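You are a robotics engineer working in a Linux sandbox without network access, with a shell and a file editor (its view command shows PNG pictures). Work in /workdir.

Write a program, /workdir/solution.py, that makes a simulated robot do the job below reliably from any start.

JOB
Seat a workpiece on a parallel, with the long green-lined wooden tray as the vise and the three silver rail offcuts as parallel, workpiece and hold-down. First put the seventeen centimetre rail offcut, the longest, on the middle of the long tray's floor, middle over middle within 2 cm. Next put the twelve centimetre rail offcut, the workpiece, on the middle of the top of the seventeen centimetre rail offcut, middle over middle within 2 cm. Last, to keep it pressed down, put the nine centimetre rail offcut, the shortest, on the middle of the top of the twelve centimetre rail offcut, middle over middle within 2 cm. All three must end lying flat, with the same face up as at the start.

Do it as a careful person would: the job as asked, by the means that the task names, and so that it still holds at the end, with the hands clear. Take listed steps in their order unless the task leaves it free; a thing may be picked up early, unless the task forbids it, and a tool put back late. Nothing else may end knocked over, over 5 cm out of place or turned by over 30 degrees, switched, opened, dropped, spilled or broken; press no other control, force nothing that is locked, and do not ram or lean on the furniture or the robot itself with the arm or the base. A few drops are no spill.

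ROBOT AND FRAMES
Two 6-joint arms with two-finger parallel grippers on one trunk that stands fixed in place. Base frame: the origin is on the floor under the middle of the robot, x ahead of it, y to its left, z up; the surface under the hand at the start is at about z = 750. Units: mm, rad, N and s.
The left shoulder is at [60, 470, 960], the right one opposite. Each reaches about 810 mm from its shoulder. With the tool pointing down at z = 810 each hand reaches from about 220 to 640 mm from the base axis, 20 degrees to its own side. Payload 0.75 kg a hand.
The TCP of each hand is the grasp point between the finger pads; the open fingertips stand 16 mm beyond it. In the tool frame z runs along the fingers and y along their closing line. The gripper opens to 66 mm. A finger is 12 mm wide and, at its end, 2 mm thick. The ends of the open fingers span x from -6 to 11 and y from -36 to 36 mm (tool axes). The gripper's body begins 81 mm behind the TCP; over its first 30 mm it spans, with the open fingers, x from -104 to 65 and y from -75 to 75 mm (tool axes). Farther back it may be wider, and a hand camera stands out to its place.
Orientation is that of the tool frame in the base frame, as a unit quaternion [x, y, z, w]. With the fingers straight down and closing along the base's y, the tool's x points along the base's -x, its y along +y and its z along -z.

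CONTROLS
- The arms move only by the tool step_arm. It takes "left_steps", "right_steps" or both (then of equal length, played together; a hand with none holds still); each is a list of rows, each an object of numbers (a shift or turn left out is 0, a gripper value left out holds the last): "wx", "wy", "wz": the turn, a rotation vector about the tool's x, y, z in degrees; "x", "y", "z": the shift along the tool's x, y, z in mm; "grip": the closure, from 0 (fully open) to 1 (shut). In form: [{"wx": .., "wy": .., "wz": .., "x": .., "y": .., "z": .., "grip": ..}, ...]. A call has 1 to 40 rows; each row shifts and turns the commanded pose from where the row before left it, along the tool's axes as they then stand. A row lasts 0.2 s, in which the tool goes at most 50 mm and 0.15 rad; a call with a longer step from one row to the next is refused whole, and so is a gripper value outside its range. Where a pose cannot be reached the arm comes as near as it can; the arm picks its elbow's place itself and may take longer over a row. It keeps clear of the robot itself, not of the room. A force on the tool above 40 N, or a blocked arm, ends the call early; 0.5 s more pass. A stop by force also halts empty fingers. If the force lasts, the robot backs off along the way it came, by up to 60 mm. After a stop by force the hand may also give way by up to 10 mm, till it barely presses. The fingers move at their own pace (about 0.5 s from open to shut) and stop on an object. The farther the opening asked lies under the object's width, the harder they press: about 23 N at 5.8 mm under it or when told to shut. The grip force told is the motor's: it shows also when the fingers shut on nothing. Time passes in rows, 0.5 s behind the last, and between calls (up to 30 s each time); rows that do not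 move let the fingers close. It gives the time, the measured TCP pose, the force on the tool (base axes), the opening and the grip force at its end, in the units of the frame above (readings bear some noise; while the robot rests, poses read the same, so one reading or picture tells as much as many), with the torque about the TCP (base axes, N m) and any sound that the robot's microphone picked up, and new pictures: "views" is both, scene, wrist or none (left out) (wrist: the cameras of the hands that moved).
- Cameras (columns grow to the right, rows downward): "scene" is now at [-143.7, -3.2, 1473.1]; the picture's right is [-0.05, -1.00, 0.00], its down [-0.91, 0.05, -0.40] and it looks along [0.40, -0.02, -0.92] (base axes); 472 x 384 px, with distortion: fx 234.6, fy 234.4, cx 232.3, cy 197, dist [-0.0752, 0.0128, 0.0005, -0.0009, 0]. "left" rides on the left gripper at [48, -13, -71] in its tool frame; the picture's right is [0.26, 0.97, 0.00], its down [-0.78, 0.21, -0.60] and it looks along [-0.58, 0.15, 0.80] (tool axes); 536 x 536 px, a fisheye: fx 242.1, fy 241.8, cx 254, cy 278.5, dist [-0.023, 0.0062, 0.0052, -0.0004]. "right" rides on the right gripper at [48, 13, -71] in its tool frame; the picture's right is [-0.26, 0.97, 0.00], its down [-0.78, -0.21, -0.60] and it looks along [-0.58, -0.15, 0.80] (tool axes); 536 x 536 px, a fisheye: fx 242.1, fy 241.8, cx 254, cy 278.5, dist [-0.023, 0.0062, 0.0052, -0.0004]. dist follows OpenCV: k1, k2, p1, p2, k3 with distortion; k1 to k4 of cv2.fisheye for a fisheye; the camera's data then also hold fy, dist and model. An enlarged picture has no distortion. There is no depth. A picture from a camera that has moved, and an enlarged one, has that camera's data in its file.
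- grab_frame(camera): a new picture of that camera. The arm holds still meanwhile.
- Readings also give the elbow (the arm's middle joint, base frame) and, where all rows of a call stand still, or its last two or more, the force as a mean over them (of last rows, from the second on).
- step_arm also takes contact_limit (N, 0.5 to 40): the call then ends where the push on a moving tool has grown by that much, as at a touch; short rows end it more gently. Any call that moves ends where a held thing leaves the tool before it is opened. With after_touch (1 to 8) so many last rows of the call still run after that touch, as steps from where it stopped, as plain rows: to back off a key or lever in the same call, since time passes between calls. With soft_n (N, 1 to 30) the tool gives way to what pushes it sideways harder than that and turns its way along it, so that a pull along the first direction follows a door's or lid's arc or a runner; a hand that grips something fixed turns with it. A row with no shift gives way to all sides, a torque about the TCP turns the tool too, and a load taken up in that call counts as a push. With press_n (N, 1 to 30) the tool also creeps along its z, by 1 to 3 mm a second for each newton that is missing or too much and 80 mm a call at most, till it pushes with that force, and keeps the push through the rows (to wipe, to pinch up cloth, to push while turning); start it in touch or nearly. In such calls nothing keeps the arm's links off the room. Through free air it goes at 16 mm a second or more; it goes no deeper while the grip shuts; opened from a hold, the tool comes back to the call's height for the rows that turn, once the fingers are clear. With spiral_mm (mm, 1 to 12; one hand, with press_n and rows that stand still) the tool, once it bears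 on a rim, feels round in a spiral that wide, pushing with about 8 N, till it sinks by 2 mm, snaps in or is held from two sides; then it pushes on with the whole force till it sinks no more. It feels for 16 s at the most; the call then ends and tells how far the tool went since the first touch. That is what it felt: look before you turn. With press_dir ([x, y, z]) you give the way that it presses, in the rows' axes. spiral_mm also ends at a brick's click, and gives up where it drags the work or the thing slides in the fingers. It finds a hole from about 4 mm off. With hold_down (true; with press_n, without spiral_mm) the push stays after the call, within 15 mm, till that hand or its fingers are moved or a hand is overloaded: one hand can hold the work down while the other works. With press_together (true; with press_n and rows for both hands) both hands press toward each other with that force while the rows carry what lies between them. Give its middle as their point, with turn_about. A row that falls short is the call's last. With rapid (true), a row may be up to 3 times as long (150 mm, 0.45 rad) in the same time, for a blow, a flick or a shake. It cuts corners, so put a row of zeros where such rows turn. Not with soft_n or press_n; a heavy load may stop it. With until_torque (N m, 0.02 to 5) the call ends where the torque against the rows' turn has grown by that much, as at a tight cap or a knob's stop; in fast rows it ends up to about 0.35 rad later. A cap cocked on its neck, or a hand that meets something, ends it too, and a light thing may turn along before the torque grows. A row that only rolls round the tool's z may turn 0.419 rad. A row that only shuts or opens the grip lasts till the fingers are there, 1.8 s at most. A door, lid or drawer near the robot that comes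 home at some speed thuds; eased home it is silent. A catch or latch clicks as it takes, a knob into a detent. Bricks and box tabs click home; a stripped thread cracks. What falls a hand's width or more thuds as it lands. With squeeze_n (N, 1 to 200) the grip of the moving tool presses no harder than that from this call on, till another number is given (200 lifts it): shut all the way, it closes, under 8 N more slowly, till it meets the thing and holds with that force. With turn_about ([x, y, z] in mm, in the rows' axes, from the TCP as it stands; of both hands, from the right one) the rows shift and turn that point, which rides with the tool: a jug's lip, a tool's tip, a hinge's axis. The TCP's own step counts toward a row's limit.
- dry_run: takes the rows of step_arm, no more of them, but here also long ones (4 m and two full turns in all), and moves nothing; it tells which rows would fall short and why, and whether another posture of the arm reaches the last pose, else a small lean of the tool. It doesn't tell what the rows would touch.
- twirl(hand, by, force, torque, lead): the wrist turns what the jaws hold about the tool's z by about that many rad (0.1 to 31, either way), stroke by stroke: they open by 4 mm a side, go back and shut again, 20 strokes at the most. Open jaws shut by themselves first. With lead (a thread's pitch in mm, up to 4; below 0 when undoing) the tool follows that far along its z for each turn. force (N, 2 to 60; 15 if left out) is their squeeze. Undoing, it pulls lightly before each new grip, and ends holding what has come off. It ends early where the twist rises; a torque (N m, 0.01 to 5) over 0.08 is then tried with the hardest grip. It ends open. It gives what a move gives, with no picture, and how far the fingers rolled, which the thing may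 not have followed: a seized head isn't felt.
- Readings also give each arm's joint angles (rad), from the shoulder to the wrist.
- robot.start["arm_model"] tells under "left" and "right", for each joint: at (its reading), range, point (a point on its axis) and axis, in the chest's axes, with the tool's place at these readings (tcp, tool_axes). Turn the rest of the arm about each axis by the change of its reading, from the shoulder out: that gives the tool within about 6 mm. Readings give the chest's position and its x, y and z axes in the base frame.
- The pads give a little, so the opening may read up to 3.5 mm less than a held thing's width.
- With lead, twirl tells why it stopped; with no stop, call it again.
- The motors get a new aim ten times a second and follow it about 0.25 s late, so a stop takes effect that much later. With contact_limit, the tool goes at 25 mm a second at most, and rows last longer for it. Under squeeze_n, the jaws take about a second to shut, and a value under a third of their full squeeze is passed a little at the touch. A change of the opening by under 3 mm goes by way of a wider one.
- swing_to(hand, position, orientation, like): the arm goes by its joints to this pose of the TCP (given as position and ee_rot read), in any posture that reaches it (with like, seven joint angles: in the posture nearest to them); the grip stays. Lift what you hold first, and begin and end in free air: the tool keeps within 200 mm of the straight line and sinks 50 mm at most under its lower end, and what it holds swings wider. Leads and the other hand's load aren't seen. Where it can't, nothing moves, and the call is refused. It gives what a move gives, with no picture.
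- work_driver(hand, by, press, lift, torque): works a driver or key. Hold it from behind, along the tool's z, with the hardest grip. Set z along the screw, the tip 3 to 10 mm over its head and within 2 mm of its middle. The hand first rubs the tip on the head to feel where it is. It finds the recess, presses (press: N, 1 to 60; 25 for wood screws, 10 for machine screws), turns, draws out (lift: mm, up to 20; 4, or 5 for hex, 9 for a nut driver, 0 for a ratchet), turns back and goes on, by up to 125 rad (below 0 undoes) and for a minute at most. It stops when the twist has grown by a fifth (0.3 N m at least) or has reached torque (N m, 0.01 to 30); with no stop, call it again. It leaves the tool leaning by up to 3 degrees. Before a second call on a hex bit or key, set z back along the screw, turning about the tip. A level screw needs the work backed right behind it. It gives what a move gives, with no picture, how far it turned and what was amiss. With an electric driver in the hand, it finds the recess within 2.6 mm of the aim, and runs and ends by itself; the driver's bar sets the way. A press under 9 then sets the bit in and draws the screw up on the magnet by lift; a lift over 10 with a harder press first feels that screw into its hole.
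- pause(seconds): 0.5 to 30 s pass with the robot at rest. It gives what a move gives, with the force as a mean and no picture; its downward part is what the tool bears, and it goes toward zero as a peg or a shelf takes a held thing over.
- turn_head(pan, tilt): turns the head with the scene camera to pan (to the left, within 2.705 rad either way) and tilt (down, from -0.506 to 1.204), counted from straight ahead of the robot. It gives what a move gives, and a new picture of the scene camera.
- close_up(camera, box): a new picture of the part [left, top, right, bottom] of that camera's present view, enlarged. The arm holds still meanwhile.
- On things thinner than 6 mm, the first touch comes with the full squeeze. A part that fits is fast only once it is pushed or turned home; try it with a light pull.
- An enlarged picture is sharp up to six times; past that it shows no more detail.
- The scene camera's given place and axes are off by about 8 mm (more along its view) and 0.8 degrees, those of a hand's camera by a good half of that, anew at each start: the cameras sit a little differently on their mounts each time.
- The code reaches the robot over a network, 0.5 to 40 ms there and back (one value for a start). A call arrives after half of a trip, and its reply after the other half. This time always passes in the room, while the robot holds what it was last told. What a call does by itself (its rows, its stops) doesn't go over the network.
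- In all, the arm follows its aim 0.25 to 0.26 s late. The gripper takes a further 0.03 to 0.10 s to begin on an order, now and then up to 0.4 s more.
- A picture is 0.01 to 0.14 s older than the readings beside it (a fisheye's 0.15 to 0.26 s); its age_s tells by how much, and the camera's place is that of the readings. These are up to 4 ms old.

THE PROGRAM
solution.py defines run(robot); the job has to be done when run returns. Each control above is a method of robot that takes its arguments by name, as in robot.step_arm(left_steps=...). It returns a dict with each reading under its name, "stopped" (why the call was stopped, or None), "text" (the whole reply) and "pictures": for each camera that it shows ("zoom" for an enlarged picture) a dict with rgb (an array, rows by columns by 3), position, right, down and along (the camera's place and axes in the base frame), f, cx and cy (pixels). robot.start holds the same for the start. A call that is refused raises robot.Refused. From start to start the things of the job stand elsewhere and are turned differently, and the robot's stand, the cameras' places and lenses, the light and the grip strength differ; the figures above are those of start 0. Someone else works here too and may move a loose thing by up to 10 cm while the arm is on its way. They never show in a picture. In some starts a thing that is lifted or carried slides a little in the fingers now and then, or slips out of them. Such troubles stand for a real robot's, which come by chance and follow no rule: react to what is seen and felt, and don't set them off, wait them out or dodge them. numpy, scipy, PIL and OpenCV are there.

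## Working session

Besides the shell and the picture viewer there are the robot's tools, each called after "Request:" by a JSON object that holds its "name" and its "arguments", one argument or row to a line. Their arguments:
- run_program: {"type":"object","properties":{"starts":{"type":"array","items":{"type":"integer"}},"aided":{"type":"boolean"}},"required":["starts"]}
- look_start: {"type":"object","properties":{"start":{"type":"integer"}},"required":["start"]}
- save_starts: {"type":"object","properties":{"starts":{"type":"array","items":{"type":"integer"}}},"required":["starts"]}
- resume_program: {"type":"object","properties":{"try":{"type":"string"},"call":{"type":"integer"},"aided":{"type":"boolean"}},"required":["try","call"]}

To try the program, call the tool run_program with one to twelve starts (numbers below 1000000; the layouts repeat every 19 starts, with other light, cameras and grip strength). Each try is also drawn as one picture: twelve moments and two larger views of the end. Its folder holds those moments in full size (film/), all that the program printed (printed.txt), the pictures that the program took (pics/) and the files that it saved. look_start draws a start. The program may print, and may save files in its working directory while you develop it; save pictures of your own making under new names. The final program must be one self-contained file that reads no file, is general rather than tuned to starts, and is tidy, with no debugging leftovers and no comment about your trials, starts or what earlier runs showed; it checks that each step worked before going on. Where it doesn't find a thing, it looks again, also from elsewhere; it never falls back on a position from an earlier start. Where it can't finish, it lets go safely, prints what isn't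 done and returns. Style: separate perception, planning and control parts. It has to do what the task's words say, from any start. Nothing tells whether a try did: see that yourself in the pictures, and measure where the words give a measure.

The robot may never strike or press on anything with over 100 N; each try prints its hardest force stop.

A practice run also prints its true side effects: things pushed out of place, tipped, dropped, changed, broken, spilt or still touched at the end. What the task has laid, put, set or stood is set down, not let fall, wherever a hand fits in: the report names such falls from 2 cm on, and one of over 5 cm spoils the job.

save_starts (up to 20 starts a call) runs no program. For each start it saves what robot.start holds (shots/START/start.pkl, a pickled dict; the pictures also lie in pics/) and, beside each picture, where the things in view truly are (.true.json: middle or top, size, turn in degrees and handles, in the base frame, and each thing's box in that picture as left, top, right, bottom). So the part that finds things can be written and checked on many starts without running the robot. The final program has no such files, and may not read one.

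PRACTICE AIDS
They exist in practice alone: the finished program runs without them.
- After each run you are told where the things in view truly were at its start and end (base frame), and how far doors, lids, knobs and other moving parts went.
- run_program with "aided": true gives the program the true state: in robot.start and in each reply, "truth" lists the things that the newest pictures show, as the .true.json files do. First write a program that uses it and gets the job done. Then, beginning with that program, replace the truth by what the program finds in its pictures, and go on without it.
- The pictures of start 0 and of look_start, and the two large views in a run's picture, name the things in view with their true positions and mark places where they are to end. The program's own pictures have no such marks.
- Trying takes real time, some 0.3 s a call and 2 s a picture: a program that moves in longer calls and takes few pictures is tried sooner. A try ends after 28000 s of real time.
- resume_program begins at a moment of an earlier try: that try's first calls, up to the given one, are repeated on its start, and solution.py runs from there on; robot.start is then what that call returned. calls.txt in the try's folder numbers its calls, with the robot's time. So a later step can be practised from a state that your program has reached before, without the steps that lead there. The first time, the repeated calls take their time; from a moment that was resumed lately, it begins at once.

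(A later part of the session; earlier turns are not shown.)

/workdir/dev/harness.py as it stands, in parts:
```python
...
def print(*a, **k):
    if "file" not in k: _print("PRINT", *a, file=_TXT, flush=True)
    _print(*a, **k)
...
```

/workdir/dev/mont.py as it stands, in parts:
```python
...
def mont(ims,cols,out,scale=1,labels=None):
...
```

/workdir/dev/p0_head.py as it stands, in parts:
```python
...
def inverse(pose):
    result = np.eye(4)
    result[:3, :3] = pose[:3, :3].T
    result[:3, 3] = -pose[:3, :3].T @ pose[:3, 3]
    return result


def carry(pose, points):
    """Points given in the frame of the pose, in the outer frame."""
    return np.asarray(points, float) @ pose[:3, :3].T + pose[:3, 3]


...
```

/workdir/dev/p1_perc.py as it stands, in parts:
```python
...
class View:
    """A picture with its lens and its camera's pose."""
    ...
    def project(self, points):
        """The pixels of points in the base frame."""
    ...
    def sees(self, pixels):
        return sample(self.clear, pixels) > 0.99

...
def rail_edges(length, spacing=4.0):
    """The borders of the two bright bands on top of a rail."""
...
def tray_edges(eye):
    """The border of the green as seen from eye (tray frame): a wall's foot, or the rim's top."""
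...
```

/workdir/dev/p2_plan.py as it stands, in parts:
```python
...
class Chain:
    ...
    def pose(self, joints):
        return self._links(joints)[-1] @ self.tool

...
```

Request:
{"name": "run_program", "arguments": {
  "starts": [104,62,67,68,75,76,70,78],
  "aided": true
}}

```text
start 104: the program ran to its end; ended at 320 s after 190 calls; force stops 0; side effects: none; picture: runs/052_start104/film.png
truly, at the start (base frame, mm): seventeen centimetre rail offcut middle [229.0, -77.0, 763.0], turned 0.0 degrees; capture tray top [444.0, -42.0, 755.0], turned -1.0 degrees; twelve centimetre rail offcut middle [426.0, -291.0, 763.0], turned -90.0 degrees; nine centimetre rail offcut middle [321.0, 144.0, 763.0], turned -90.0 degrees; eraser middle [515.0, -235.0, 756.0], turned -15.0 degrees; clock minutes button middle [521.0, -309.0, 771.0], slid to -0.0 (shut 0.0, open 3.0); capture tray middle [444.0, -42.0, 758.0], turned -1.0 degrees; clock start button middle [521.0, -348.0, 771.0], slid to -0.0 (shut 0.0, open 3.0); clock rocker middle [569.0, -370.0, 813.0], turned to -6.0 degrees (shut -6.0, open 6.0); score card middle [560.0, -140.0, 750.0], turned -86.0 degrees; chess clock middle [563.0, -370.0, 779.0], turned -90.0 degrees; battery lid middle [610.0, -370.0, 778.0], turned to -0.0 degrees (shut 0.0, open 88.0); pencil middle [635.0, -140.0, 754.0], turned -96.0 degrees; sponge middle [550.0, 165.0, 766.0]; rubber stamp middle [670.0, -10.0, 789.0], turned -80.0 degrees; black queen middle [725.0, -220.0, 788.0], turned -90.0 degrees
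truly, at the end (base frame, mm): seventeen centimetre rail offcut middle [445.0, -43.0, 768.0], turned -1.0 degrees; capture tray top [444.0, -42.0, 755.0], turned -1.0 degrees; twelve centimetre rail offcut middle [447.0, -43.0, 793.0], turned 179.0 degrees; nine centimetre rail offcut middle [449.0, -45.0, 818.0], turned -1.0 degrees; weighing tray middle [430.0, 320.0, 758.0], turned -90.0 degrees; clock reset button middle [521.0, -387.0, 771.0], slid to -0.0 (shut 0.0, open 3.0); clock rocker middle [569.0, -370.0, 813.0], turned to -6.0 degrees (shut -6.0, open 6.0); chess clock middle [563.0, -370.0, 779.0], turned -90.0 degrees; eraser middle [515.0, -235.0, 756.0], turned -15.0 degrees; kitchen scale tare button middle [564.0, 265.0, 769.0], slid to -0.0 (shut 0.0, open 2.0); battery lid middle [610.0, -370.0, 778.0], turned to -0.0 degrees (shut 0.0, open 88.0); sponge middle [550.0, 165.0, 766.0]; kitchen scale middle [650.0, 320.0, 759.0], turned -90.0 degrees
truly, parts that move: clock minutes button slides from 0 (shut) to 3 (open) mm: -0 at the start, -0 to -0 on the way, -0 at the end; clock start button slides from 0 (shut) to 3 (open) mm: -0 at the start, -0 to -0 on the way, -0 at the end; clock rocker turns from -6 (shut) to 6 (open) degrees: -6 at the start, -6 to -6 on the way, -6 at the end; battery lid turns from 0 (shut) to 88 (open) degrees: -0 at the start, -0 to -0 on the way, -0 at the end; kitchen scale tare button slides from 0 (shut) to 2 (open) mm: -0 at the start, -0 to -0 on the way, -0 at the end; clock reset button slides from 0 (shut) to 3 (open) mm: -0 at the start, -0 to -0 on the way, -0 at the end; clock power switch slides from 0 (shut) to 14 (open) mm: 14 at the start, 14 to 14 on the way, 14 at the end; battery lid catch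 slides from 0 (shut) to 9 (open) mm: 0 at the start, 0 to 0 on the way, 0 at the end
Setback: the right arm was stopped (stopped in row 5 (right hand): the held thing left the tool; the commanded pose is now the measured one).
Setback: the right arm was stopped (stopped in row 5 (right hand): the held thing left the tool; the commanded pose is now the measured one).
The three rails are stacked in the middle of the tray.
Not confirmed: that a rail which fell has the same face up; its faces look alike.
170r-5 120r0 120r5 120r5 90l30 calls 190 pics 44 t 320 real 450

start 62: the program ran to its end; ended at 209 s after 133 calls; force stops 0; side effects: none; picture: runs/052_start62/film.png
truly, at the start (base frame, mm): seventeen centimetre rail offcut middle [257.0, -127.0, 763.0], turned 0.0 degrees; capture tray top [380.0, -8.0, 755.0], turned -176.0 degrees; twelve centimetre rail offcut middle [317.0, -301.0, 763.0], turned -90.0 degrees; nine centimetre rail offcut middle [307.0, 242.0, 763.0], turned -90.0 degrees; clock rocker middle [569.0, -320.0, 813.0], turned to -6.0 degrees (shut -6.0, open 6.0); clock start button middle [521.0, -298.0, 771.0], slid to -0.0 (shut 0.0, open 3.0); clock minutes button middle [521.0, -259.0, 771.0], slid to -0.0 (shut 0.0, open 3.0); clock reset button middle [521.0, -337.0, 771.0], slid to -0.0 (shut 0.0, open 3.0); clock power switch middle [521.0, -385.0, 772.0], slid to 14.0 (shut 0.0, open 14.0); chess clock middle [563.0, -320.0, 779.0], turned -90.0 degrees; capture tray middle [380.0, -8.0, 758.0], turned -176.0 degrees; eraser middle [515.0, -185.0, 756.0], turned -15.0 degrees; battery lid middle [610.0, -320.0, 778.0], turned to -0.0 degrees (shut 0.0, open 88.0); battery lid catch middle [616.0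, -358.0, 781.0], slid to 0.0 (shut 0.0, open 9.0); sponge middle [550.0, 215.0, 766.0]; score card middle [560.0, -90.0, 750.0], turned -86.0 degrees
truly, at the end (base frame, mm): seventeen centimetre rail offcut middle [381.0, -7.0, 768.0], turned 4.0 degrees; capture tray top [380.0, -8.0, 755.0], turned -176.0 degrees; twelve centimetre rail offcut middle [382.0, -5.0, 793.0], turned 4.0 degrees; nine centimetre rail offcut middle [383.0, -7.0, 818.0], turned 4.0 degrees; weighing tray middle [430.0, 370.0, 758.0], turned -90.0 degrees; clock rocker middle [569.0, -320.0, 813.0], turned to -6.0 degrees (shut -6.0, open 6.0); clock minutes button middle [521.0, -259.0, 771.0], slid to -0.0 (shut 0.0, open 3.0); chess clock middle [563.0, -320.0, 779.0], turned -90.0 degrees; kitchen scale tare button middle [564.0, 315.0, 769.0], slid to -0.0 (shut 0.0, open 2.0); battery lid middle [610.0, -320.0, 778.0], turned to -0.0 degrees (shut 0.0, open 88.0); sponge middle [550.0, 215.0, 766.0]; eraser middle [515.0, -185.0, 756.0], turned -15.0 degrees; black king middle [608.0, -613.0, 834.0], turned -96.0 degrees; kitchen scale middle [650.0, 370.0, 759.0], turned -90.0 degrees
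truly, parts that move: clock rocker turns from -6 (shut) to 6 (open) degrees: -6 at the start, -6 to -6 on the way, -6 at the end; clock start button slides from 0 (shut) to 3 (open) mm: -0 at the start, -0 to -0 on the way, -0 at the end; clock minutes button slides from 0 (shut) to 3 (open) mm: -0 at the start, -0 to -0 on the way, -0 at the end; clock reset button slides from 0 (shut) to 3 (open) mm: -0 at the start, -0 to -0 on the way, -0 at the end; clock power switch slides from 0 (shut) to 14 (open) mm: 14 at the start, 14 to 14 on the way, 14 at the end; battery lid turns from 0 (shut) to 88 (open) degrees: -0 at the start, -0 to -0 on the way, -0 at the end; battery lid catch slides from 0 (shut) to 9 (open) mm: 0 at the start, 0 to 0 on the way, 0 at the end; kitchen scale tare button slides from 0 (shut) to 2 (open) mm: -0 at the start, -0 to -0 on the way, -0 at the end
The three rails are stacked in the middle of the tray.
170r0 120r5 90l10 calls 133 pics 30 t 209 real 278

start 67: the program ran to its end; ended at 299 s after 192 calls; force stops 0; side effects: none; picture: runs/052_start67/film.png
truly, at the start (base frame, mm): seventeen centimetre rail offcut middle [300.0, 1.0, 763.0], turned 0.0 degrees; capture tray top [469.0, 74.0, 755.0], turned -3.0 degrees; twelve centimetre rail offcut middle [433.0, -310.0, 763.0], turned -90.0 degrees; nine centimetre rail offcut middle [297.0, 158.0, 763.0], turned -90.0 degrees; clock start button middle [571.0, -198.0, 771.0], slid to -0.0 (shut 0.0, open 3.0); clock minutes button middle [571.0, -159.0, 771.0], slid to -0.0 (shut 0.0, open 3.0); capture tray middle [469.0, 74.0, 758.0], turned -3.0 degrees; clock reset button middle [571.0, -237.0, 771.0], slid to -0.0 (shut 0.0, open 3.0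); clock rocker middle [619.0, -220.0, 813.0], turned to -6.0 degrees (shut -6.0, open 6.0); eraser middle [565.0, -85.0, 756.0], turned -15.0 degrees; chess clock middle [613.0, -220.0, 779.0], turned -90.0 degrees; score card middle [610.0, 10.0, 750.0], turned -86.0 degrees; sponge middle [600.0, 315.0, 766.0]; pencil middle [685.0, 10.0, 754.0], turned -96.0 degrees; rubber stamp middle [720.0, 140.0, 789.0], turned -80.0 degrees
truly, at the end (base frame, mm): seventeen centimetre rail offcut middle [472.0, 72.0, 768.0], turned -3.0 degrees; capture tray top [469.0, 74.0, 755.0], turned -3.0 degrees; twelve centimetre rail offcut middle [472.0, 69.0, 793.0], turned -2.0 degrees; nine centimetre rail offcut middle [472.0, 67.0, 818.0], turned -2.0 degrees; weighing tray middle [480.0, 470.0, 758.0], turned -90.0 degrees; kitchen scale tare button middle [614.0, 415.0, 769.0], slid to -0.0 (shut 0.0, open 2.0); sponge middle [600.0, 315.0, 766.0]; clock rocker middle [619.0, -220.0, 813.0], turned to -6.0 degrees (shut -6.0, open 6.0); black king middle [658.0, -513.0, 834.0], turned -96.0 degrees; chess clock middle [613.0, -220.0, 779.0], turned -90.0 degrees; clock minutes button middle [571.0, -159.0, 771.0], slid to -0.0 (shut 0.0, open 3.0)
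truly, parts that move: clock start button slides from 0 (shut) to 3 (open) mm: -0 at the start, -0 to -0 on the way, -0 at the end; clock minutes button slides from 0 (shut) to 3 (open) mm: -0 at the start, -0 to -0 on the way, -0 at the end; clock reset button slides from 0 (shut) to 3 (open) mm: -0 at the start, -0 to -0 on the way, -0 at the end; clock rocker turns from -6 (shut) to 6 (open) degrees: -6 at the start, -6 to -6 on the way, -6 at the end; clock power switch slides from 0 (shut) to 14 (open) mm: 14 at the start, 14 to 14 on the way, 14 at the end; kitchen scale tare button slides from 0 (shut) to 2 (open) mm: -0 at the start, -0 to -0 on the way, -0 at the end; ink pad lid turns from 0 (shut) to 130 (open) degrees: -0 at the start, -0 to -0 on the way, -0 at the end; battery lid turns from 0 (shut) to 88 (open) degrees: -0 at the start, -0 to -0 on the way, -0 at the end
The three rails are stacked in the middle of the tray.
170l0 120r0relay 120l10 90l10 calls 192 pics 46 t 299 real 401

start 68: the program ran to its end; ended at 220 s after 145 calls; force stops 0; side effects: none; picture: runs/052_start68/film.png
truly, at the start (base frame, mm): seventeen centimetre rail offcut middle [232.0, 87.0, 763.0], turned 0.0 degrees; capture tray top [368.0, -45.0, 755.0], turned -163.0 degrees; twelve centimetre rail offcut middle [383.0, -283.0, 763.0], turned -90.0 degrees; nine centimetre rail offcut middle [292.0, 246.0, 763.0], turned -90.0 degrees; capture tray middle [368.0, -45.0, 758.0], turned -163.0 degrees; sponge middle [550.0, 265.0, 766.0]; clock minutes button middle [521.0, -209.0, 771.0], slid to -0.0 (shut 0.0, open 3.0); eraser middle [515.0, -135.0, 756.0], turned -15.0 degrees; clock rocker middle [569.0, -270.0, 813.0], turned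 to -6.0 degrees (shut -6.0, open 6.0); score card middle [560.0, -40.0, 750.0], turned -86.0 degrees; weighing tray middle [430.0, 420.0, 758.0], turned -90.0 degrees; chess clock middle [563.0, -270.0, 779.0], turned -90.0 degrees; kitchen scale tare button middle [564.0, 365.0, 769.0], slid to -0.0 (shut 0.0, open 2.0); rubber stamp middle [670.0, 90.0, 789.0], turned -80.0 degrees; battery lid middle [610.0, -270.0, 778.0], turned to -0.0 degrees (shut 0.0, open 88.0); pencil middle [635.0, -40.0, 754.0], turned -96.0 degrees
truly, at the end (base frame, mm): seventeen centimetre rail offcut middle [369.0, -46.0, 768.0], turned 17.0 degrees; capture tray top [368.0, -45.0, 755.0], turned -163.0 degrees; twelve centimetre rail offcut middle [372.0, -47.0, 793.0], turned 17.0 degrees; nine centimetre rail offcut middle [372.0, -47.0, 818.0], turned 17.0 degrees; weighing tray middle [430.0, 420.0, 758.0], turned -90.0 degrees; clock reset button middle [521.0, -287.0, 771.0], slid to -0.0 (shut 0.0, open 3.0); clock rocker middle [569.0, -270.0, 813.0], turned to -6.0 degrees (shut -6.0, open 6.0); kitchen scale tare button middle [564.0, 365.0, 769.0], slid to -0.0 (shut 0.0, open 2.0); clock start button middle [521.0, -248.0, 771.0], slid to -0.0 (shut 0.0, open 3.0); sponge middle [550.0, 265.0, 766.0]; clock minutes button middle [521.0, -209.0, 771.0], slid to -0.0 (shut 0.0, open 3.0); chess clock middle [563.0, -270.0, 779.0], turned -90.0 degrees; black king middle [608.0, -563.0, 834.0], turned -96.0 degrees; battery lid middle [610.0, -270.0, 778.0], turned to -0.0 degrees (shut 0.0, open 88.0); eraser middle [515.0, -135.0, 756.0], turned -15.0 degrees; kitchen scale middle [650.0, 420.0, 759.0], turned -90.0 degrees
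truly, parts that move: clock minutes button slides from 0 (shut) to 3 (open) mm: -0 at the start, -0 to -0 on the way, -0 at the end; clock rocker turns from -6 (shut) to 6 (open) degrees: -6 at the start, -6 to -6 on the way, -6 at the end; kitchen scale tare button slides from 0 (shut) to 2 (open) mm: -0 at the start, -0 to -0 on the way, -0 at the end; battery lid turns from 0 (shut) to 88 (open) degrees: -0 at the start, -0 to -0 on the way, -0 at the end; clock reset button slides from 0 (shut) to 3 (open) mm: -0 at the start, -0 to -0 on the way, -0 at the end; clock start button slides from 0 (shut) to 3 (open) mm: -0 at the start, -0 to -0 on the way, -0 at the end; battery lid catch slides from 0 (shut) to 9 (open) mm: 0 at the start, 0 to 0 on the way, 0 at the end; clock power switch slides from 0 (shut) to 14 (open) mm: 14 at the start, 14 to 14 on the way, 14 at the end
The three rails are stacked in the middle of the tray.
170l11L-5 120r0 90l15 calls 145 pics 33 t 220 real 292

start 75: the program ran to its end; ended at 293 s after 188 calls; force stops 0; side effects: none; picture: runs/052_start75/film.png
truly, at the start (base frame, mm): seventeen centimetre rail offcut middle [405.0, -33.0, 763.0], turned 0.0 degrees; capture tray top [530.0, 50.0, 755.0], turned 0.0 degrees; twelve centimetre rail offcut middle [531.0, -223.0, 763.0], turned -90.0 degrees; nine centimetre rail offcut middle [405.0, 319.0, 763.0], turned -90.0 degrees; capture tray middle [530.0, 50.0, 758.0], turned 0.0 degrees; sponge middle [700.0, 315.0, 766.0]; weighing tray middle [580.0, 470.0, 758.0], turned -90.0 degrees; score card middle [710.0, 10.0, 750.0], turned -86.0 degrees; kitchen scale tare button middle [714.0, 415.0, 769.0], slid to -0.0 (shut 0.0, open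 2.0); eraser middle [665.0, -85.0, 756.0], turned -15.0 degrees; clock rocker middle [719.0, -220.0, 813.0], turned to -6.0 degrees (shut -6.0, open 6.0)
truly, at the end (base frame, mm): seventeen centimetre rail offcut middle [531.0, 52.0, 768.0], turned 0.0 degrees; capture tray top [530.0, 50.0, 755.0], turned 0.0 degrees; twelve centimetre rail offcut middle [531.0, 54.0, 793.0], turned 0.0 degrees; nine centimetre rail offcut middle [534.0, 56.0, 818.0], turned 0.0 degrees; weighing tray middle [580.0, 470.0, 758.0], turned -90.0 degrees
truly, parts that move: kitchen scale tare button slides from 0 (shut) to 2 (open) mm: -0 at the start, -0 to -0 on the way, -0 at the end; clock rocker turns from -6 (shut) to 6 (open) degrees: -6 at the start, -6 to -6 on the way, -6 at the end; ink pad lid turns from 0 (shut) to 130 (open) degrees: -0 at the start, -0 to -0 on the way, -0 at the end; clock minutes button slides from 0 (shut) to 3 (open) mm: -0 at the start, -0 to -0 on the way, -0 at the end; clock start button slides from 0 (shut) to 3 (open) mm: -0 at the start, -0 to -0 on the way, -0 at the end; clock reset button slides from 0 (shut) to 3 (open) mm: -0 at the start, -0 to -0 on the way, -0 at the end; clock power switch slides from 0 (shut) to 14 (open) mm: 14 at the start, 14 to 14 on the way, 14 at the end; battery lid turns from 0 (shut) to 88 (open) degrees: -0 at the start, -0 to -0 on the way, -0 at the end
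Setback: the right arm has no way to move the rail.
The three rails are stacked in the middle of the tray.
170l25 120r0relay 120l25 90l25 calls 188 pics 52 t 293 real 401

start 76: the program ran to its end; ended at 255 s after 147 calls; force stops 0; side effects: none; picture: runs/052_start76/film.png
truly, at the start (base frame, mm): seventeen centimetre rail offcut middle [246.0, 83.0, 763.0], turned 0.0 degrees; capture tray top [373.0, -53.0, 755.0], turned 3.0 degrees; twelve centimetre rail offcut middle [285.0, -267.0, 763.0], turned -90.0 degrees; nine centimetre rail offcut middle [333.0, 343.0, 763.0], turned -90.0 degrees; capture tray middle [373.0, -53.0, 758.0], turned 3.0 degrees; eraser middle [515.0, -135.0, 756.0], turned -15.0 degrees; clock minutes button middle [521.0, -209.0, 771.0], slid to -0.0 (shut 0.0, open 3.0); score card middle [560.0, -40.0, 750.0], turned -86.0 degrees; clock start button middle [521.0, -248.0, 771.0], slid to -0.0 (shut 0.0, open 3.0); clock rocker middle [569.0, -270.0, 813.0], turned to -6.0 degrees (shut -6.0, open 6.0); sponge middle [550.0, 265.0, 766.0]; chess clock middle [563.0, -270.0, 779.0], turned -90.0 degrees; pencil middle [635.0, -40.0, 754.0], turned -96.0 degrees; weighing tray middle [430.0, 420.0, 758.0], turned -90.0 degrees; kitchen scale tare button middle [564.0, 365.0, 769.0], slid to -0.0 (shut 0.0, open 2.0); rubber stamp middle [670.0, 90.0, 789.0], turned -80.0 degrees
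truly, at the end (base frame, mm): seventeen centimetre rail offcut middle [373.0, -52.0, 768.0], turned 3.0 degrees; capture tray top [373.0, -53.0, 755.0], turned 3.0 degrees; twelve centimetre rail offcut middle [374.0, -52.0, 793.0], turned 3.0 degrees; nine centimetre rail offcut middle [374.0, -53.0, 818.0], turned 4.0 degrees; weighing tray middle [430.0, 420.0, 758.0], turned -90.0 degrees; clock reset button middle [521.0, -287.0, 771.0], slid to -0.0 (shut 0.0, open 3.0); kitchen scale tare button middle [564.0, 365.0, 769.0], slid to -0.0 (shut 0.0, open 2.0); clock rocker middle [569.0, -270.0, 813.0], turned to -6.0 degrees (shut -6.0, open 6.0); clock start button middle [521.0, -248.0, 771.0], slid to -0.0 (shut 0.0, open 3.0); sponge middle [550.0, 265.0, 766.0]; clock minutes button middle [521.0, -209.0, 771.0], slid to -0.0 (shut 0.0, open 3.0); chess clock middle [563.0, -270.0, 779.0], turned -90.0 degrees; black king middle [608.0, -563.0, 834.0], turned -96.0 degrees; kitchen scale middle [650.0, 420.0, 759.0], turned -90.0 degrees; black pawn middle [663.0, -512.0, 813.0], turned -90.0 degrees; eraser middle [515.0, -135.0, 756.0], turned -15.0 degrees
truly, parts that move: clock minutes button slides from 0 (shut) to 3 (open) mm: -0 at the start, -0 to -0 on the way, -0 at the end; clock start button slides from 0 (shut) to 3 (open) mm: -0 at the start, -0 to -0 on the way, -0 at the end; clock rocker turns from -6 (shut) to 6 (open) degrees: -6 at the start, -6 to -6 on the way, -6 at the end; kitchen scale tare button slides from 0 (shut) to 2 (open) mm: -0 at the start, -0 to -0 on the way, -0 at the end; clock reset button slides from 0 (shut) to 3 (open) mm: -0 at the start, -0 to -0 on the way, -0 at the end; battery lid catch slides from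 0 (shut) to 9 (open) mm: 0 at the start, 0 to 0 on the way, 0 at the end; battery lid turns from 0 (shut) to 88 (open) degrees: -0 at the start, -0 to -0 on the way, -0 at the end; clock power switch slides from 0 (shut) to 14 (open) mm: 14 at the start, 14 to 14 on the way, 14 at the end
Setback: the rail is not seen under the hand.
The three rails are stacked in the middle of the tray.
170r0 120r0 90l15 90l15 calls 147 pics 39 t 255 real 330

start 70: the program ran to its end; ended at 1769 s after 986 calls; force stops 0; side effects: none; picture: runs/052_start70/film.png
truly, at the start (base frame, mm): seventeen centimetre rail offcut middle [336.0, -73.0, 763.0], turned 0.0 degrees; capture tray top [435.0, 20.0, 755.0], turned -176.0 degrees; twelve centimetre rail offcut middle [307.0, -211.0, 763.0], turned -90.0 degrees; nine centimetre rail offcut middle [412.0, 352.0, 763.0], turned -90.0 degrees; clock minutes button middle [571.0, -159.0, 771.0], slid to -0.0 (shut 0.0, open 3.0); clock start button middle [571.0, -198.0, 771.0], slid to -0.0 (shut 0.0, open 3.0); capture tray middle [435.0, 20.0, 758.0], turned -176.0 degrees; eraser middle [565.0, -85.0, 756.0], turned -15.0 degrees; clock reset button middle [571.0, -237.0, 771.0], slid to -0.0 (shut 0.0, open 3.0); clock rocker middle [619.0, -220.0, 813.0], turned to -6.0 degrees (shut -6.0, open 6.0); clock power switch middle [571.0, -285.0, 772.0], slid to 14.0 (shut 0.0, open 14.0); chess clock middle [613.0, -220.0, 779.0], turned -90.0 degrees; sponge middle [600.0, 315.0, 766.0]; battery lid middle [660.0, -220.0, 778.0], turned to -0.0 degrees (shut 0.0, open 88.0); score card middle [610.0, 10.0, 750.0], turned -86.0 degrees; weighing tray middle [480.0, 470.0, 758.0], turned -90.0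 degrees
truly, at the end (base frame, mm): seventeen centimetre rail offcut middle [439.0, 21.0, 768.0], turned 4.0 degrees; capture tray top [435.0, 20.0, 755.0], turned -176.0 degrees; twelve centimetre rail offcut middle [313.0, -176.0, 763.0], turned -95.0 degrees; nine centimetre rail offcut middle [412.0, 352.0, 763.0], turned -90.0 degrees; weighing tray middle [480.0, 470.0, 758.0], turned -90.0 degrees; sponge middle [600.0, 315.0, 766.0]; kitchen scale tare button middle [614.0, 415.0, 769.0], slid to -0.0 (shut 0.0, open 2.0); clock rocker middle [619.0, -220.0, 813.0], turned to -6.0 degrees (shut -6.0, open 6.0); black king middle [658.0, -513.0, 834.0], turned -96.0 degrees; chess clock middle [613.0, -220.0, 779.0], turned -90.0 degrees; clock minutes button middle [571.0, -159.0, 771.0], slid to -0.0 (shut 0.0, open 3.0)
truly, parts that move: clock minutes button slides from 0 (shut) to 3 (open) mm: -0 at the start, -0 to -0 on the way, -0 at the end; clock start button slides from 0 (shut) to 3 (open) mm: -0 at the start, -0 to -0 on the way, -0 at the end; clock reset button slides from 0 (shut) to 3 (open) mm: -0 at the start, -0 to -0 on the way, -0 at the end; clock rocker turns from -6 (shut) to 6 (open) degrees: -6 at the start, -6 to -6 on the way, -6 at the end; clock power switch slides from 0 (shut) to 14 (open) mm: 14 at the start, 14 to 14 on the way, 14 at the end; battery lid turns from 0 (shut) to 88 (open) degrees: -0 at the start, -0 to -0 on the way, -0 at the end; kitchen scale tare button slides from 0 (shut) to 2 (open) mm: -0 at the start, -0 to -0 on the way, -0 at the end; ink pad lid turns from 0 (shut) to 130 (open) degrees: -0 at the start, -0 to -0 on the way, -0 at the end
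Setback: the rail is not seen under the hand.
Setback: the rail does not sit in the fingers as it should.
Setback: the tray is not where it was.
Setback: the tray is not where it was.
Setback: the tray is not where it was.
Setback: the tray is not where it was.
Setback: the tray is not where it was.
Setback: the tray is not where it was.
Setback: the tray is not where it was.
Setback: the tray is not where it was.
Setback: the rail does not sit in the fingers as it should.
Setback: the tray is not where it was.
Setback: the tray is not where it was.
Setback: the tray is not where it was.
Setback: the tray is not where it was.
Setback: the tray is not where it was.
Setback: the tray is not where it was.
Setback: the tray is not where it was.
Setback: the tray is not where it was.
Not done: the 120 mm rail is not seated.
Not done: the 90 mm rail is not seated.
170l15 170l10 120r20 120r20 120r20 120r20 120r20 120r20 120r20 120r20 120r20 120r20 120r20 120r20 120r20 120r20 120r20 120r20 120r20 120r20 calls 986 pics 260 t 1769 real 2341

start 78: the program ran to its end; ended at 285 s after 182 calls; force stops 0; side effects: none; picture: runs/052_start78/film.png
truly, at the start (base frame, mm): seventeen centimetre rail offcut middle [323.0, -74.0, 763.0], turned 0.0 degrees; capture tray top [491.0, -25.0, 755.0], turned -2.0 degrees; twelve centimetre rail offcut middle [404.0, -244.0, 763.0], turned -90.0 degrees; nine centimetre rail offcut middle [432.0, 181.0, 763.0], turned -90.0 degrees; eraser middle [565.0, -185.0, 756.0], turned -15.0 degrees; capture tray middle [491.0, -25.0, 758.0], turned -2.0 degrees; clock minutes button middle [571.0, -259.0, 771.0], slid to -0.0 (shut 0.0, open 3.0); clock start button middle [571.0, -298.0, 771.0], slid to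 -0.0 (shut 0.0, open 3.0); clock rocker middle [619.0, -320.0, 813.0], turned to -6.0 degrees (shut -6.0, open 6.0); clock reset button middle [571.0, -337.0, 771.0], slid to -0.0 (shut 0.0, open 3.0); score card middle [610.0, -90.0, 750.0], turned -86.0 degrees; chess clock middle [613.0, -320.0, 779.0], turned -90.0 degrees; battery lid middle [660.0, -320.0, 778.0], turned to -0.0 degrees (shut 0.0, open 88.0); sponge middle [600.0, 215.0, 766.0]; pencil middle [685.0, -90.0, 754.0], turned -96.0 degrees; weighing tray middle [480.0, 370.0, 758.0], turned -90.0 degrees
truly, at the end (base frame, mm): seventeen centimetre rail offcut middle [494.0, -26.0, 768.0], turned -3.0 degrees; capture tray top [491.0, -25.0, 755.0], turned -2.0 degrees; twelve centimetre rail offcut middle [497.0, -23.0, 793.0], turned 178.0 degrees; nine centimetre rail offcut middle [497.0, -22.0, 818.0], turned 179.0 degrees; weighing tray middle [480.0, 370.0, 758.0], turned -90.0 degrees; clock power switch middle [571.0, -385.0, 772.0], slid to 14.0 (shut 0.0, open 14.0); clock reset button middle [571.0, -337.0, 771.0], slid to -0.0 (shut 0.0, open 3.0); clock rocker middle [619.0, -320.0, 813.0], turned to -6.0 degrees (shut -6.0, open 6.0); kitchen scale tare button middle [614.0, 315.0, 769.0], slid to -0.0 (shut 0.0, open 2.0); chess clock middle [613.0, -320.0, 779.0], turned -90.0 degrees; sponge middle [600.0, 215.0, 766.0]; eraser middle [565.0, -185.0, 756.0], turned -15.0 degrees; battery lid middle [660.0, -320.0, 778.0], turned to -0.0 degrees (shut 0.0, open 88.0)
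truly, parts that move: clock minutes button slides from 0 (shut) to 3 (open) mm: -0 at the start, -0 to -0 on the way, -0 at the end; clock start button slides from 0 (shut) to 3 (open) mm: -0 at the start, -0 to -0 on the way, -0 at the end; clock rocker turns from -6 (shut) to 6 (open) degrees: -6 at the start, -6 to -6 on the way, -6 at the end; clock reset button slides from 0 (shut) to 3 (open) mm: -0 at the start, -0 to -0 on the way, -0 at the end; battery lid turns from 0 (shut) to 88 (open) degrees: -0 at the start, -0 to -0 on the way, -0 at the end; kitchen scale tare button slides from 0 (shut) to 2 (open) mm: -0 at the start, -0 to -0 on the way, -0 at the end; clock power switch slides from 0 (shut) to 14 (open) mm: 14 at the start, 14 to 14 on the way, 14 at the end; ink pad lid turns from 0 (shut) to 130 (open) degrees: -0 at the start, -0 to -0 on the way, -0 at the end
Setback: the tray is not where it was.
The three rails are stacked in the middle of the tray.
170r20 120r20 90l0relay 90r20 calls 182 pics 46 t 285 real 376
```

```bash
cd /workdir; python dev/touch.py 052 | head -9 | cut -c1-190; grep -v '^   [cd]' runs/052_start70/trace.txt | cut -c1-150 | sed -n '30,78p'; echo; grep "tray None" runs/052_start70/trace.txt | cut -c1-50 | tail -n +5 | head -20; echo; grep -B3 -A1 "PRINT Setback" runs/052_start78/trace.txt | cut -c1-150
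```

```text
22 gap at touch pct [-0.6 -0.   0.4  0.8  0.8  0.9]
after relax [-0.4 -0.1  0.5  0.9  1.   1. ]
last left [2.7 2.8 3.4 5.3 8.7] steps [ 0  0  0  0  0 17  5]
drift [2.7 4.1 5.7] moved [2.9 5.6 6.4]
052_start75 90 0.79 gaps [3.4 1.9 1.4 0.8 0.5] left [-1.5 -1.   0.5  1.9  3.6] relax [ 1.3 -1.4  0.5] moved [ 4. -4.]
052_start78 90 0.82 gaps [2.  2.5 0.9 1.2 0.7] left [-1.7  0.8  1.2  3.5  5. ] relax [-0.2 -0.2  0.3] moved [2. 2.]
052_start76 90 0.92 gaps [9.3 5.6 1.9 1.2 0.7] left [3.8 2.1 0.3 1.6 3.2] relax [-0.4  0.4  0.2] moved [ 1. -3.]
052_start78 170 0.9 gaps [5.1 3.6 0.9 0.6 0.1] left [-0.   0.6 -0.1  1.6  3. ] relax [ 0.1 -0.5  0.8] moved [4. 0.]
052_start104 120 0.95 gaps [1.6 3.  0.7 0.8 0.8] left [-4.3 -0.9 -1.2  0.9  2.9] relax [0.  0.  0.1] moved [1. 2.]
  #18 tray [436.3  20.2 755. ] h98.8 p0.0 tilt [-0.7 -1.9] rise 1.3 si1.00/0.44 en1.00/0.08 true [435.0, 20.0, 758.0] -176.0
  #19 trackH 170 [435.9  20.7 779.3] h-81.3 p-0.4 d [ 0.1 -0.1  0.4] si0.98/0.5 sl1.00/1.0 fr1.00/0.9 ba0.00/0.0 true [435.0, 21.0, 780.0] 4.0 TILT1
     held [4.5 0.2 9.2] h-0.3 p-11.2
  #19 tray [436.3  20.2 755. ] h98.8 p0.0 tilt [-0.7 -2. ] rise 1.3 si1.00/0.44 en1.00/0.09 true [435.0, 20.0, 758.0] -176.0
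  #20 tray [437.4  18.9 755. ] h98.8 p0.0 tilt [-0.8 -1.6] rise 1.3 si1.00/0.84 en1.00/0.78 true [435.0, 20.0, 758.0] -176.0
  #20 trackS 170 [440.7  20.4 767.2] h99.4 p-0.0 d [ 1.  -3.5 -0.3] si1.00/1.0 sl1.00/1.0 fr1.00/1.0 ba1.00/1.0 true [439.0, 21.0, 768.0] 4.0
  #21 fingers [  7.1   5.4 -11.6]
  #21 tray [428.   29.6 755. ] h91.8 p0.0 tilt [-1.2  2.1] rise -9.1 si1.00/1.00 en1.00/0.80 true [435.0, 20.0, 758.0] -176.0
  #22 find [120] 120 [ 302.2 -202.7  761.6] h-1.4 p2.4 true [307.0, -211.0, 763.0] -90.0
PLAN 120 right pitch 20 lean 0 [ 302.2 -202.7  762.5] h178.6 p0.0 -> [431.5  30.8 792.5] h92.4 p0.0
  #23 find [120] 120 [ 316.1 -210.9  753.1] h-1.6 p1.8 true [307.0, -211.0, 763.0] -90.0
  #24 find [120] 120 [ 316.  -211.3  752.5] h-1.6 p1.8 true [307.0, -211.0, 763.0] -90.0
  #25 find [120] 120 [ 315.  -210.7  752.9] h-1.3 p2.1 true [307.0, -211.0, 763.0] -90.0
  #26 find [120] 
  #26 trackH 120 [ 314.2 -210.3  754.5] h178.7 p-2.7 d [ 0.8 -0.4  1.6] si0.98/0.9 sl0.81/1.0 fr0.88/1.0 ba0.75/1.0 true [307.0, -211.0, 763.0] -90.0
  #27 trackH 120 [ 313.  -206.7  800.4] h178.7 p-1.5 d [ 0.5 -0.9 -0.5] si0.80/0.6 sl0.86/1.0 fr1.00/1.0 ba1.00/1.0 true [306.0, -208.0, 809.0] -90.0
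     held [ 2.7 -0.9  8.2] h0.3 p-21.3
  #28 trackH 120 [433.9 -44.3 817.9] h92.6 p-0.9 d [-2.   0.4  0.4] si0.93/0.5 sl0.89/1.0 fr0.38/1.0 ba1.00/1.0 true [441.0, -42.0, 821.0] -175.0 TILT
     held [ 4.4 -0.5  7.1] h0.2 p-22.1
  #28 tray None si0.97/0.22 en0.00/0.14 true [435.0, 20.0, 758.0] -176.0
  #29 trackH 120 None d None si0.45/0.5 sl0.80/1.0 fr0.75/1.0 ba0.00/0.0 true [442.0, -62.0, 828.0] -175.0 TILT3
PRINT Setback: the rail does not sit in the fingers as it should.
  #30 fingers [-1.2  0.2  2. ]
  #30 tray [435.7  21.4 755. ] h98.9 p0.0 tilt [-0.2 -1. ] rise 1.9 si1.00/1.00 en1.00/0.83 true [435.0, 20.0, 758.0] -176.0
  #30 trackS 170 [439.2  22.7 767.4] h99.5 p0.0 d [ 0.7 -3.6 -0.1] si1.00/1.0 sl1.00/1.0 fr1.00/1.0 ba1.00/1.0 true [439.0, 21.0, 768.0] 4.0
  #31 fingers [  6.8   4.9 -11.1]
  #31 tray [422.7  28.6 755. ] h92.1 p0.0 tilt [-1.5  3.2] rise -10.4 si1.00/1.00 en1.00/0.84 true [435.0, 20.0, 758.0] -176.0
  #32 find [120] 120 [ 298.7 -200.7  761.9] h-2.2 p2.0 true [307.0, -208.0, 763.0] -91.0
PLAN 120 right pitch 20 lean 0 [ 298.7 -200.7  762.5] h177.8 p0.0 -> [426.3  29.5 792.5] h92.7 p0.0
  #33 find [120] 120 [ 314.9 -208.9  752.4] h177.8 p-0.5 true [307.0, -208.0, 763.0] -91.0
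  #34 find [120] 120 [ 315.5 -209.1  751.9] h177.8 p-0.8 true [307.0, -208.0, 763.0] -91.0
  #35 find [120] 120 [ 313.9 -208.2  752.3] h-2.0 p0.0 true [307.0, -208.0, 763.0] -91.0
  #36 find [120] 
  #36 trackH 120 [ 314.1 -207.7  753.1] h178.0 p-1.2 d [-0.1 -0.5  0.8] si1.00/0.9 sl0.98/1.0 fr1.00/1.0 ba0.88/1.0 true [307.0, -208.0, 763.0] -91.0
  #37 trackH 120 [ 312.9 -208.6  802. ] h178.4 p-0.8 d [ 0.5 -0.3 -0.1] si0.81/0.5 sl0.90/1.0 fr1.00/1.0 ba1.00/1.0 true [306.0, -210.0, 812.0] -90.0
     held [ 3.  -0.3  9.6] h0.3 p-21.1
  #38 trackH 120 [428.5 -47.5 813.6] h92.9 p-0.9 d [-1.4 -0.  -0.1] si0.97/0.5 sl0.88/1.0 fr0.00/1.0 ba1.00/1.0 true [435.0, -46.0, 819.0] -174.0 TILT
     held [ 4.3 -0.3  9.2] h0.4 p-21.6
  #38 tray None si1.00/0.42 en0.00/0.14 true [435.0, 20.0, 758.0] -176.0
  #39 trackH 120 [430.3 -67.2 823.7] h92.8 p-0.6 d [-0.4 -0.  -0. ] si0.84/0.6 sl0.88/1.0 fr0.00/1.0 ba1.00/1.0 true [437.0, -64.0, 829.0] -175.0 TILT
     held [ 4.6 -0.3  9.1] h0.4 p-22.0
  #39 tray None si0.00/0.18 en0.00/0.16 true [435.0, 20.0, 758.0] -176.0
PRINT Setback: the tray is not where it was.
  #41 tray [437.2  25.8 745.4] h94.5 p0.1 si1.00/1.00 en1.00/1.00 true [435.0, 20.0, 758.0] -176.0
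  #41 find [120, 90] 120 [ 312.7 -202.   755. ] h0.0 p-0.1 true [307.0, -207.0, 763.0] -91.0
  #42 find [90] 
  #43 find [90] 90 [407.7 354.3 758.4] h0.6 p-0.0 true [412.0, 352.0, 763.0] -90.0
  #44 fingers [-1.2  0.4  2.8]
  #44 tray [433.6  21.7 755. ] h98.8 p0.0 tilt [ 0.2 -1.9] rise 1.1 si1.00/0.87 en1.00/0.50 true [435.0, 20.0, 758.0] -176.0

  #53 tray None si0.89/0.19 en0.00/0.12 true [435.
  #66 tray None si0.76/0.31 en0.00/0.14 true [435.
  #67 tray None si0.55/0.31 en0.00/0.12 true [435.
  #80 tray None si1.00/0.40 en0.00/0.12 true [435.
  #81 tray None si0.77/0.22 en0.00/0.11 true [435.
  #94 tray None si0.97/0.23 en0.00/0.14 true [435.
  #95 tray None si1.00/0.17 en0.00/0.11 true [435.
  #108 tray None si1.00/0.42 en0.00/0.14 true [435
  #109 tray None si0.00/0.17 en0.00/0.17 true [435
  #122 tray None si0.51/0.41 en0.00/0.12 true [435
  #123 tray None si0.00/0.18 en0.00/0.17 true [435
  #136 tray None si1.00/0.24 en0.00/0.12 true [435
  #137 tray None si0.96/0.18 en0.00/0.12 true [435
  #150 tray None si1.00/0.40 en0.00/0.12 true [435
  #160 tray None si0.49/0.41 en0.00/0.14 true [435
  #161 tray None si0.92/0.18 en0.00/0.11 true [435
  #174 tray None si1.00/0.43 en0.00/0.14 true [435
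  #175 tray None si0.00/0.18 en0.00/0.16 true [435
  #188 tray None si1.00/0.42 en0.00/0.14 true [435
  #189 tray None si0.46/0.36 en0.00/0.12 true [435

   c170 t267 r at [491.9 -39.4 892. ] err [-2.   0.9  0.6] dq [ 4 -7 11  0 -7  2] fr [-27  18  -4   8] w54.5 el0.93 F27 feel
  #40 tray None si1.00/0.95 en0.45/0.45 true [491.0, -25.0, 758.0] -2.0
  #40 tray None si1.00/0.95 en0.45/0.45 true [491.0, -25.0, 758.0] -2.0
PRINT Setback: the tray is not where it was.
   c172 t272 r at [ 299.4 -400.2 1029.3] err [-0.6 -0.2 -0.7] dq [-2 -5  6  2 -6  2] fr [-21  17  -8   7] w54.5 el2.07 F12 
```

```bash
cd /workdir; grep -h "fingers \[\|PLAN" runs/043_start70/trace.txt | cut -c1-100; grep "fingers \[" runs/052_start70/trace.txt | head -8; python - <<'EOF'
import re,glob,numpy as np
np.set_printoptions(precision=1,suppress=True)
F=[]
for f in sorted(sum((glob.glob(f'runs/{r}_*/trace.txt') for r in ('024','025','033','043','044','052')),[])):
    seen=set()
    for m in re.finditer(r'fingers \[(.*?)\]',open(f).read()):
        v=np.array([float(x) for x in m.group(1).split()]); k=tuple(np.round(v/3))
        if k not in seen: seen.add(k); F.append((v,f.split('/')[1]))
A=np.array([v for v,_ in F]); print(len(A),A.mean(0),A.std(0))
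for v,f in sorted(F,key=lambda x:-np.abs(x[0]-A.mean(0)).max())[:10]: print(v,f)
EOF
cat > dev/ov.py <<'EOF'
import sys,pickle,numpy as np,cv2
sys.path.insert(0,'/workdir/dev'); from mont import mont
src=''.join(open(f'/workdir/dev/{n}.py').read() for n in ('p0_head','p1_perc','p2_plan','p3_ctrl')); exec(src)
def load(run): return pickle.load(open(f'/workdir/runs/{run}/log.pkl','rb'))
def draw(entry,scale=1.4):
    v=View(entry['picture']); im=cv2.resize(np.ascontiguousarray(np.asarray(entry['picture']['rgb'])[...,::-1]),None,fx=scale,fy=scale)
    for u in entry['uses']:
        v.pose=u['pose']; clear=np.unpackbits(u['clear'])[:v.light.size].reshape(v.light.shape)
        if u['kind']=='tray':
            P=u['result'] if u['result'] is not None else u['guess']; pts=carry(P,tray_edges(carry(inverse(P),v.pose[:3,3])).points); col=(0,255,255) if u['result'] is not None else (0,0,255)
        elif u['kind']=='track': pts=carry(u['fit'],rail_edges(u['length']).points); col=(255,0,255)
        else: continue
        v.clear=clear.astype(np.float32); px=v.project(pts)
        for p,s in zip(px,v.sees(px)): cv2.circle(im,tuple(int(x) for x in (p+.5)*scale),1,col if s else (255,128,0),-1)
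    return im
if __name__=='__main__':
    L=load(sys.argv[1]); ns=[int(x) for x in sys.argv[2:]]
    mont([draw(L[n]) for n in ns],2,'/workdir/dev/m0.png',1,ns)
EOF
python dev/ov.py 052_start70 21 28 38 39
```

```text
  #4 fingers [-0.8  0.1  1.1]
PLAN 170 left pitch 15 lean 0 [337.4 -71.7 762.5] h-85.1 p0.0 -> [435.7  20.  767.5] h-81.0 p0.0
  #14 fingers [  7.    5.4 -11.3]
PLAN 120 right pitch 15 lean 0 [ 299.  -202.7  762.5] h178.5 p0.0 -> [420.3  26.3 792.5] h92.9 p0.0
PLAN 90 left pitch 10 lean 0 [413.8 351.  763.2] h5.1 p0.0 -> [435.4  18.7 817.5] h-80.5 p0.0
  #4 fingers [-0.2 -0.1  0.7]
  #11 fingers [-0.4 -0.1  0.6]
  #21 fingers [  7.1   5.4 -11.6]
  #30 fingers [-1.2  0.2  2. ]
  #31 fingers [  6.8   4.9 -11.1]
  #44 fingers [-1.2  0.4  2.8]
  #45 fingers [  6.6   5.1 -11. ]
  #58 fingers [-1.1  0.   2.5]
159 [ 0.8 -0.4 -0.1] [3.4 3.  4.6]
[  7.6   5.2 -12.2] 052_start70
[  7.1   5.4 -11.6] 052_start70
[  7.    5.4 -11.3] 043_start70
[-10.   -5.9   9.9] 024_start29
[-9.7 -1.7  2.9] 025_start40
[-4.3  2.7 10.1] 033_start47
[ 2.9 -9.8 -3.4] 025_start49
[-1.  -4.4 -9.5] 043_start62
[-1.1 -4.4 -9.5] 052_start62
[-8.5  5.6  5.4] 025_start46
```

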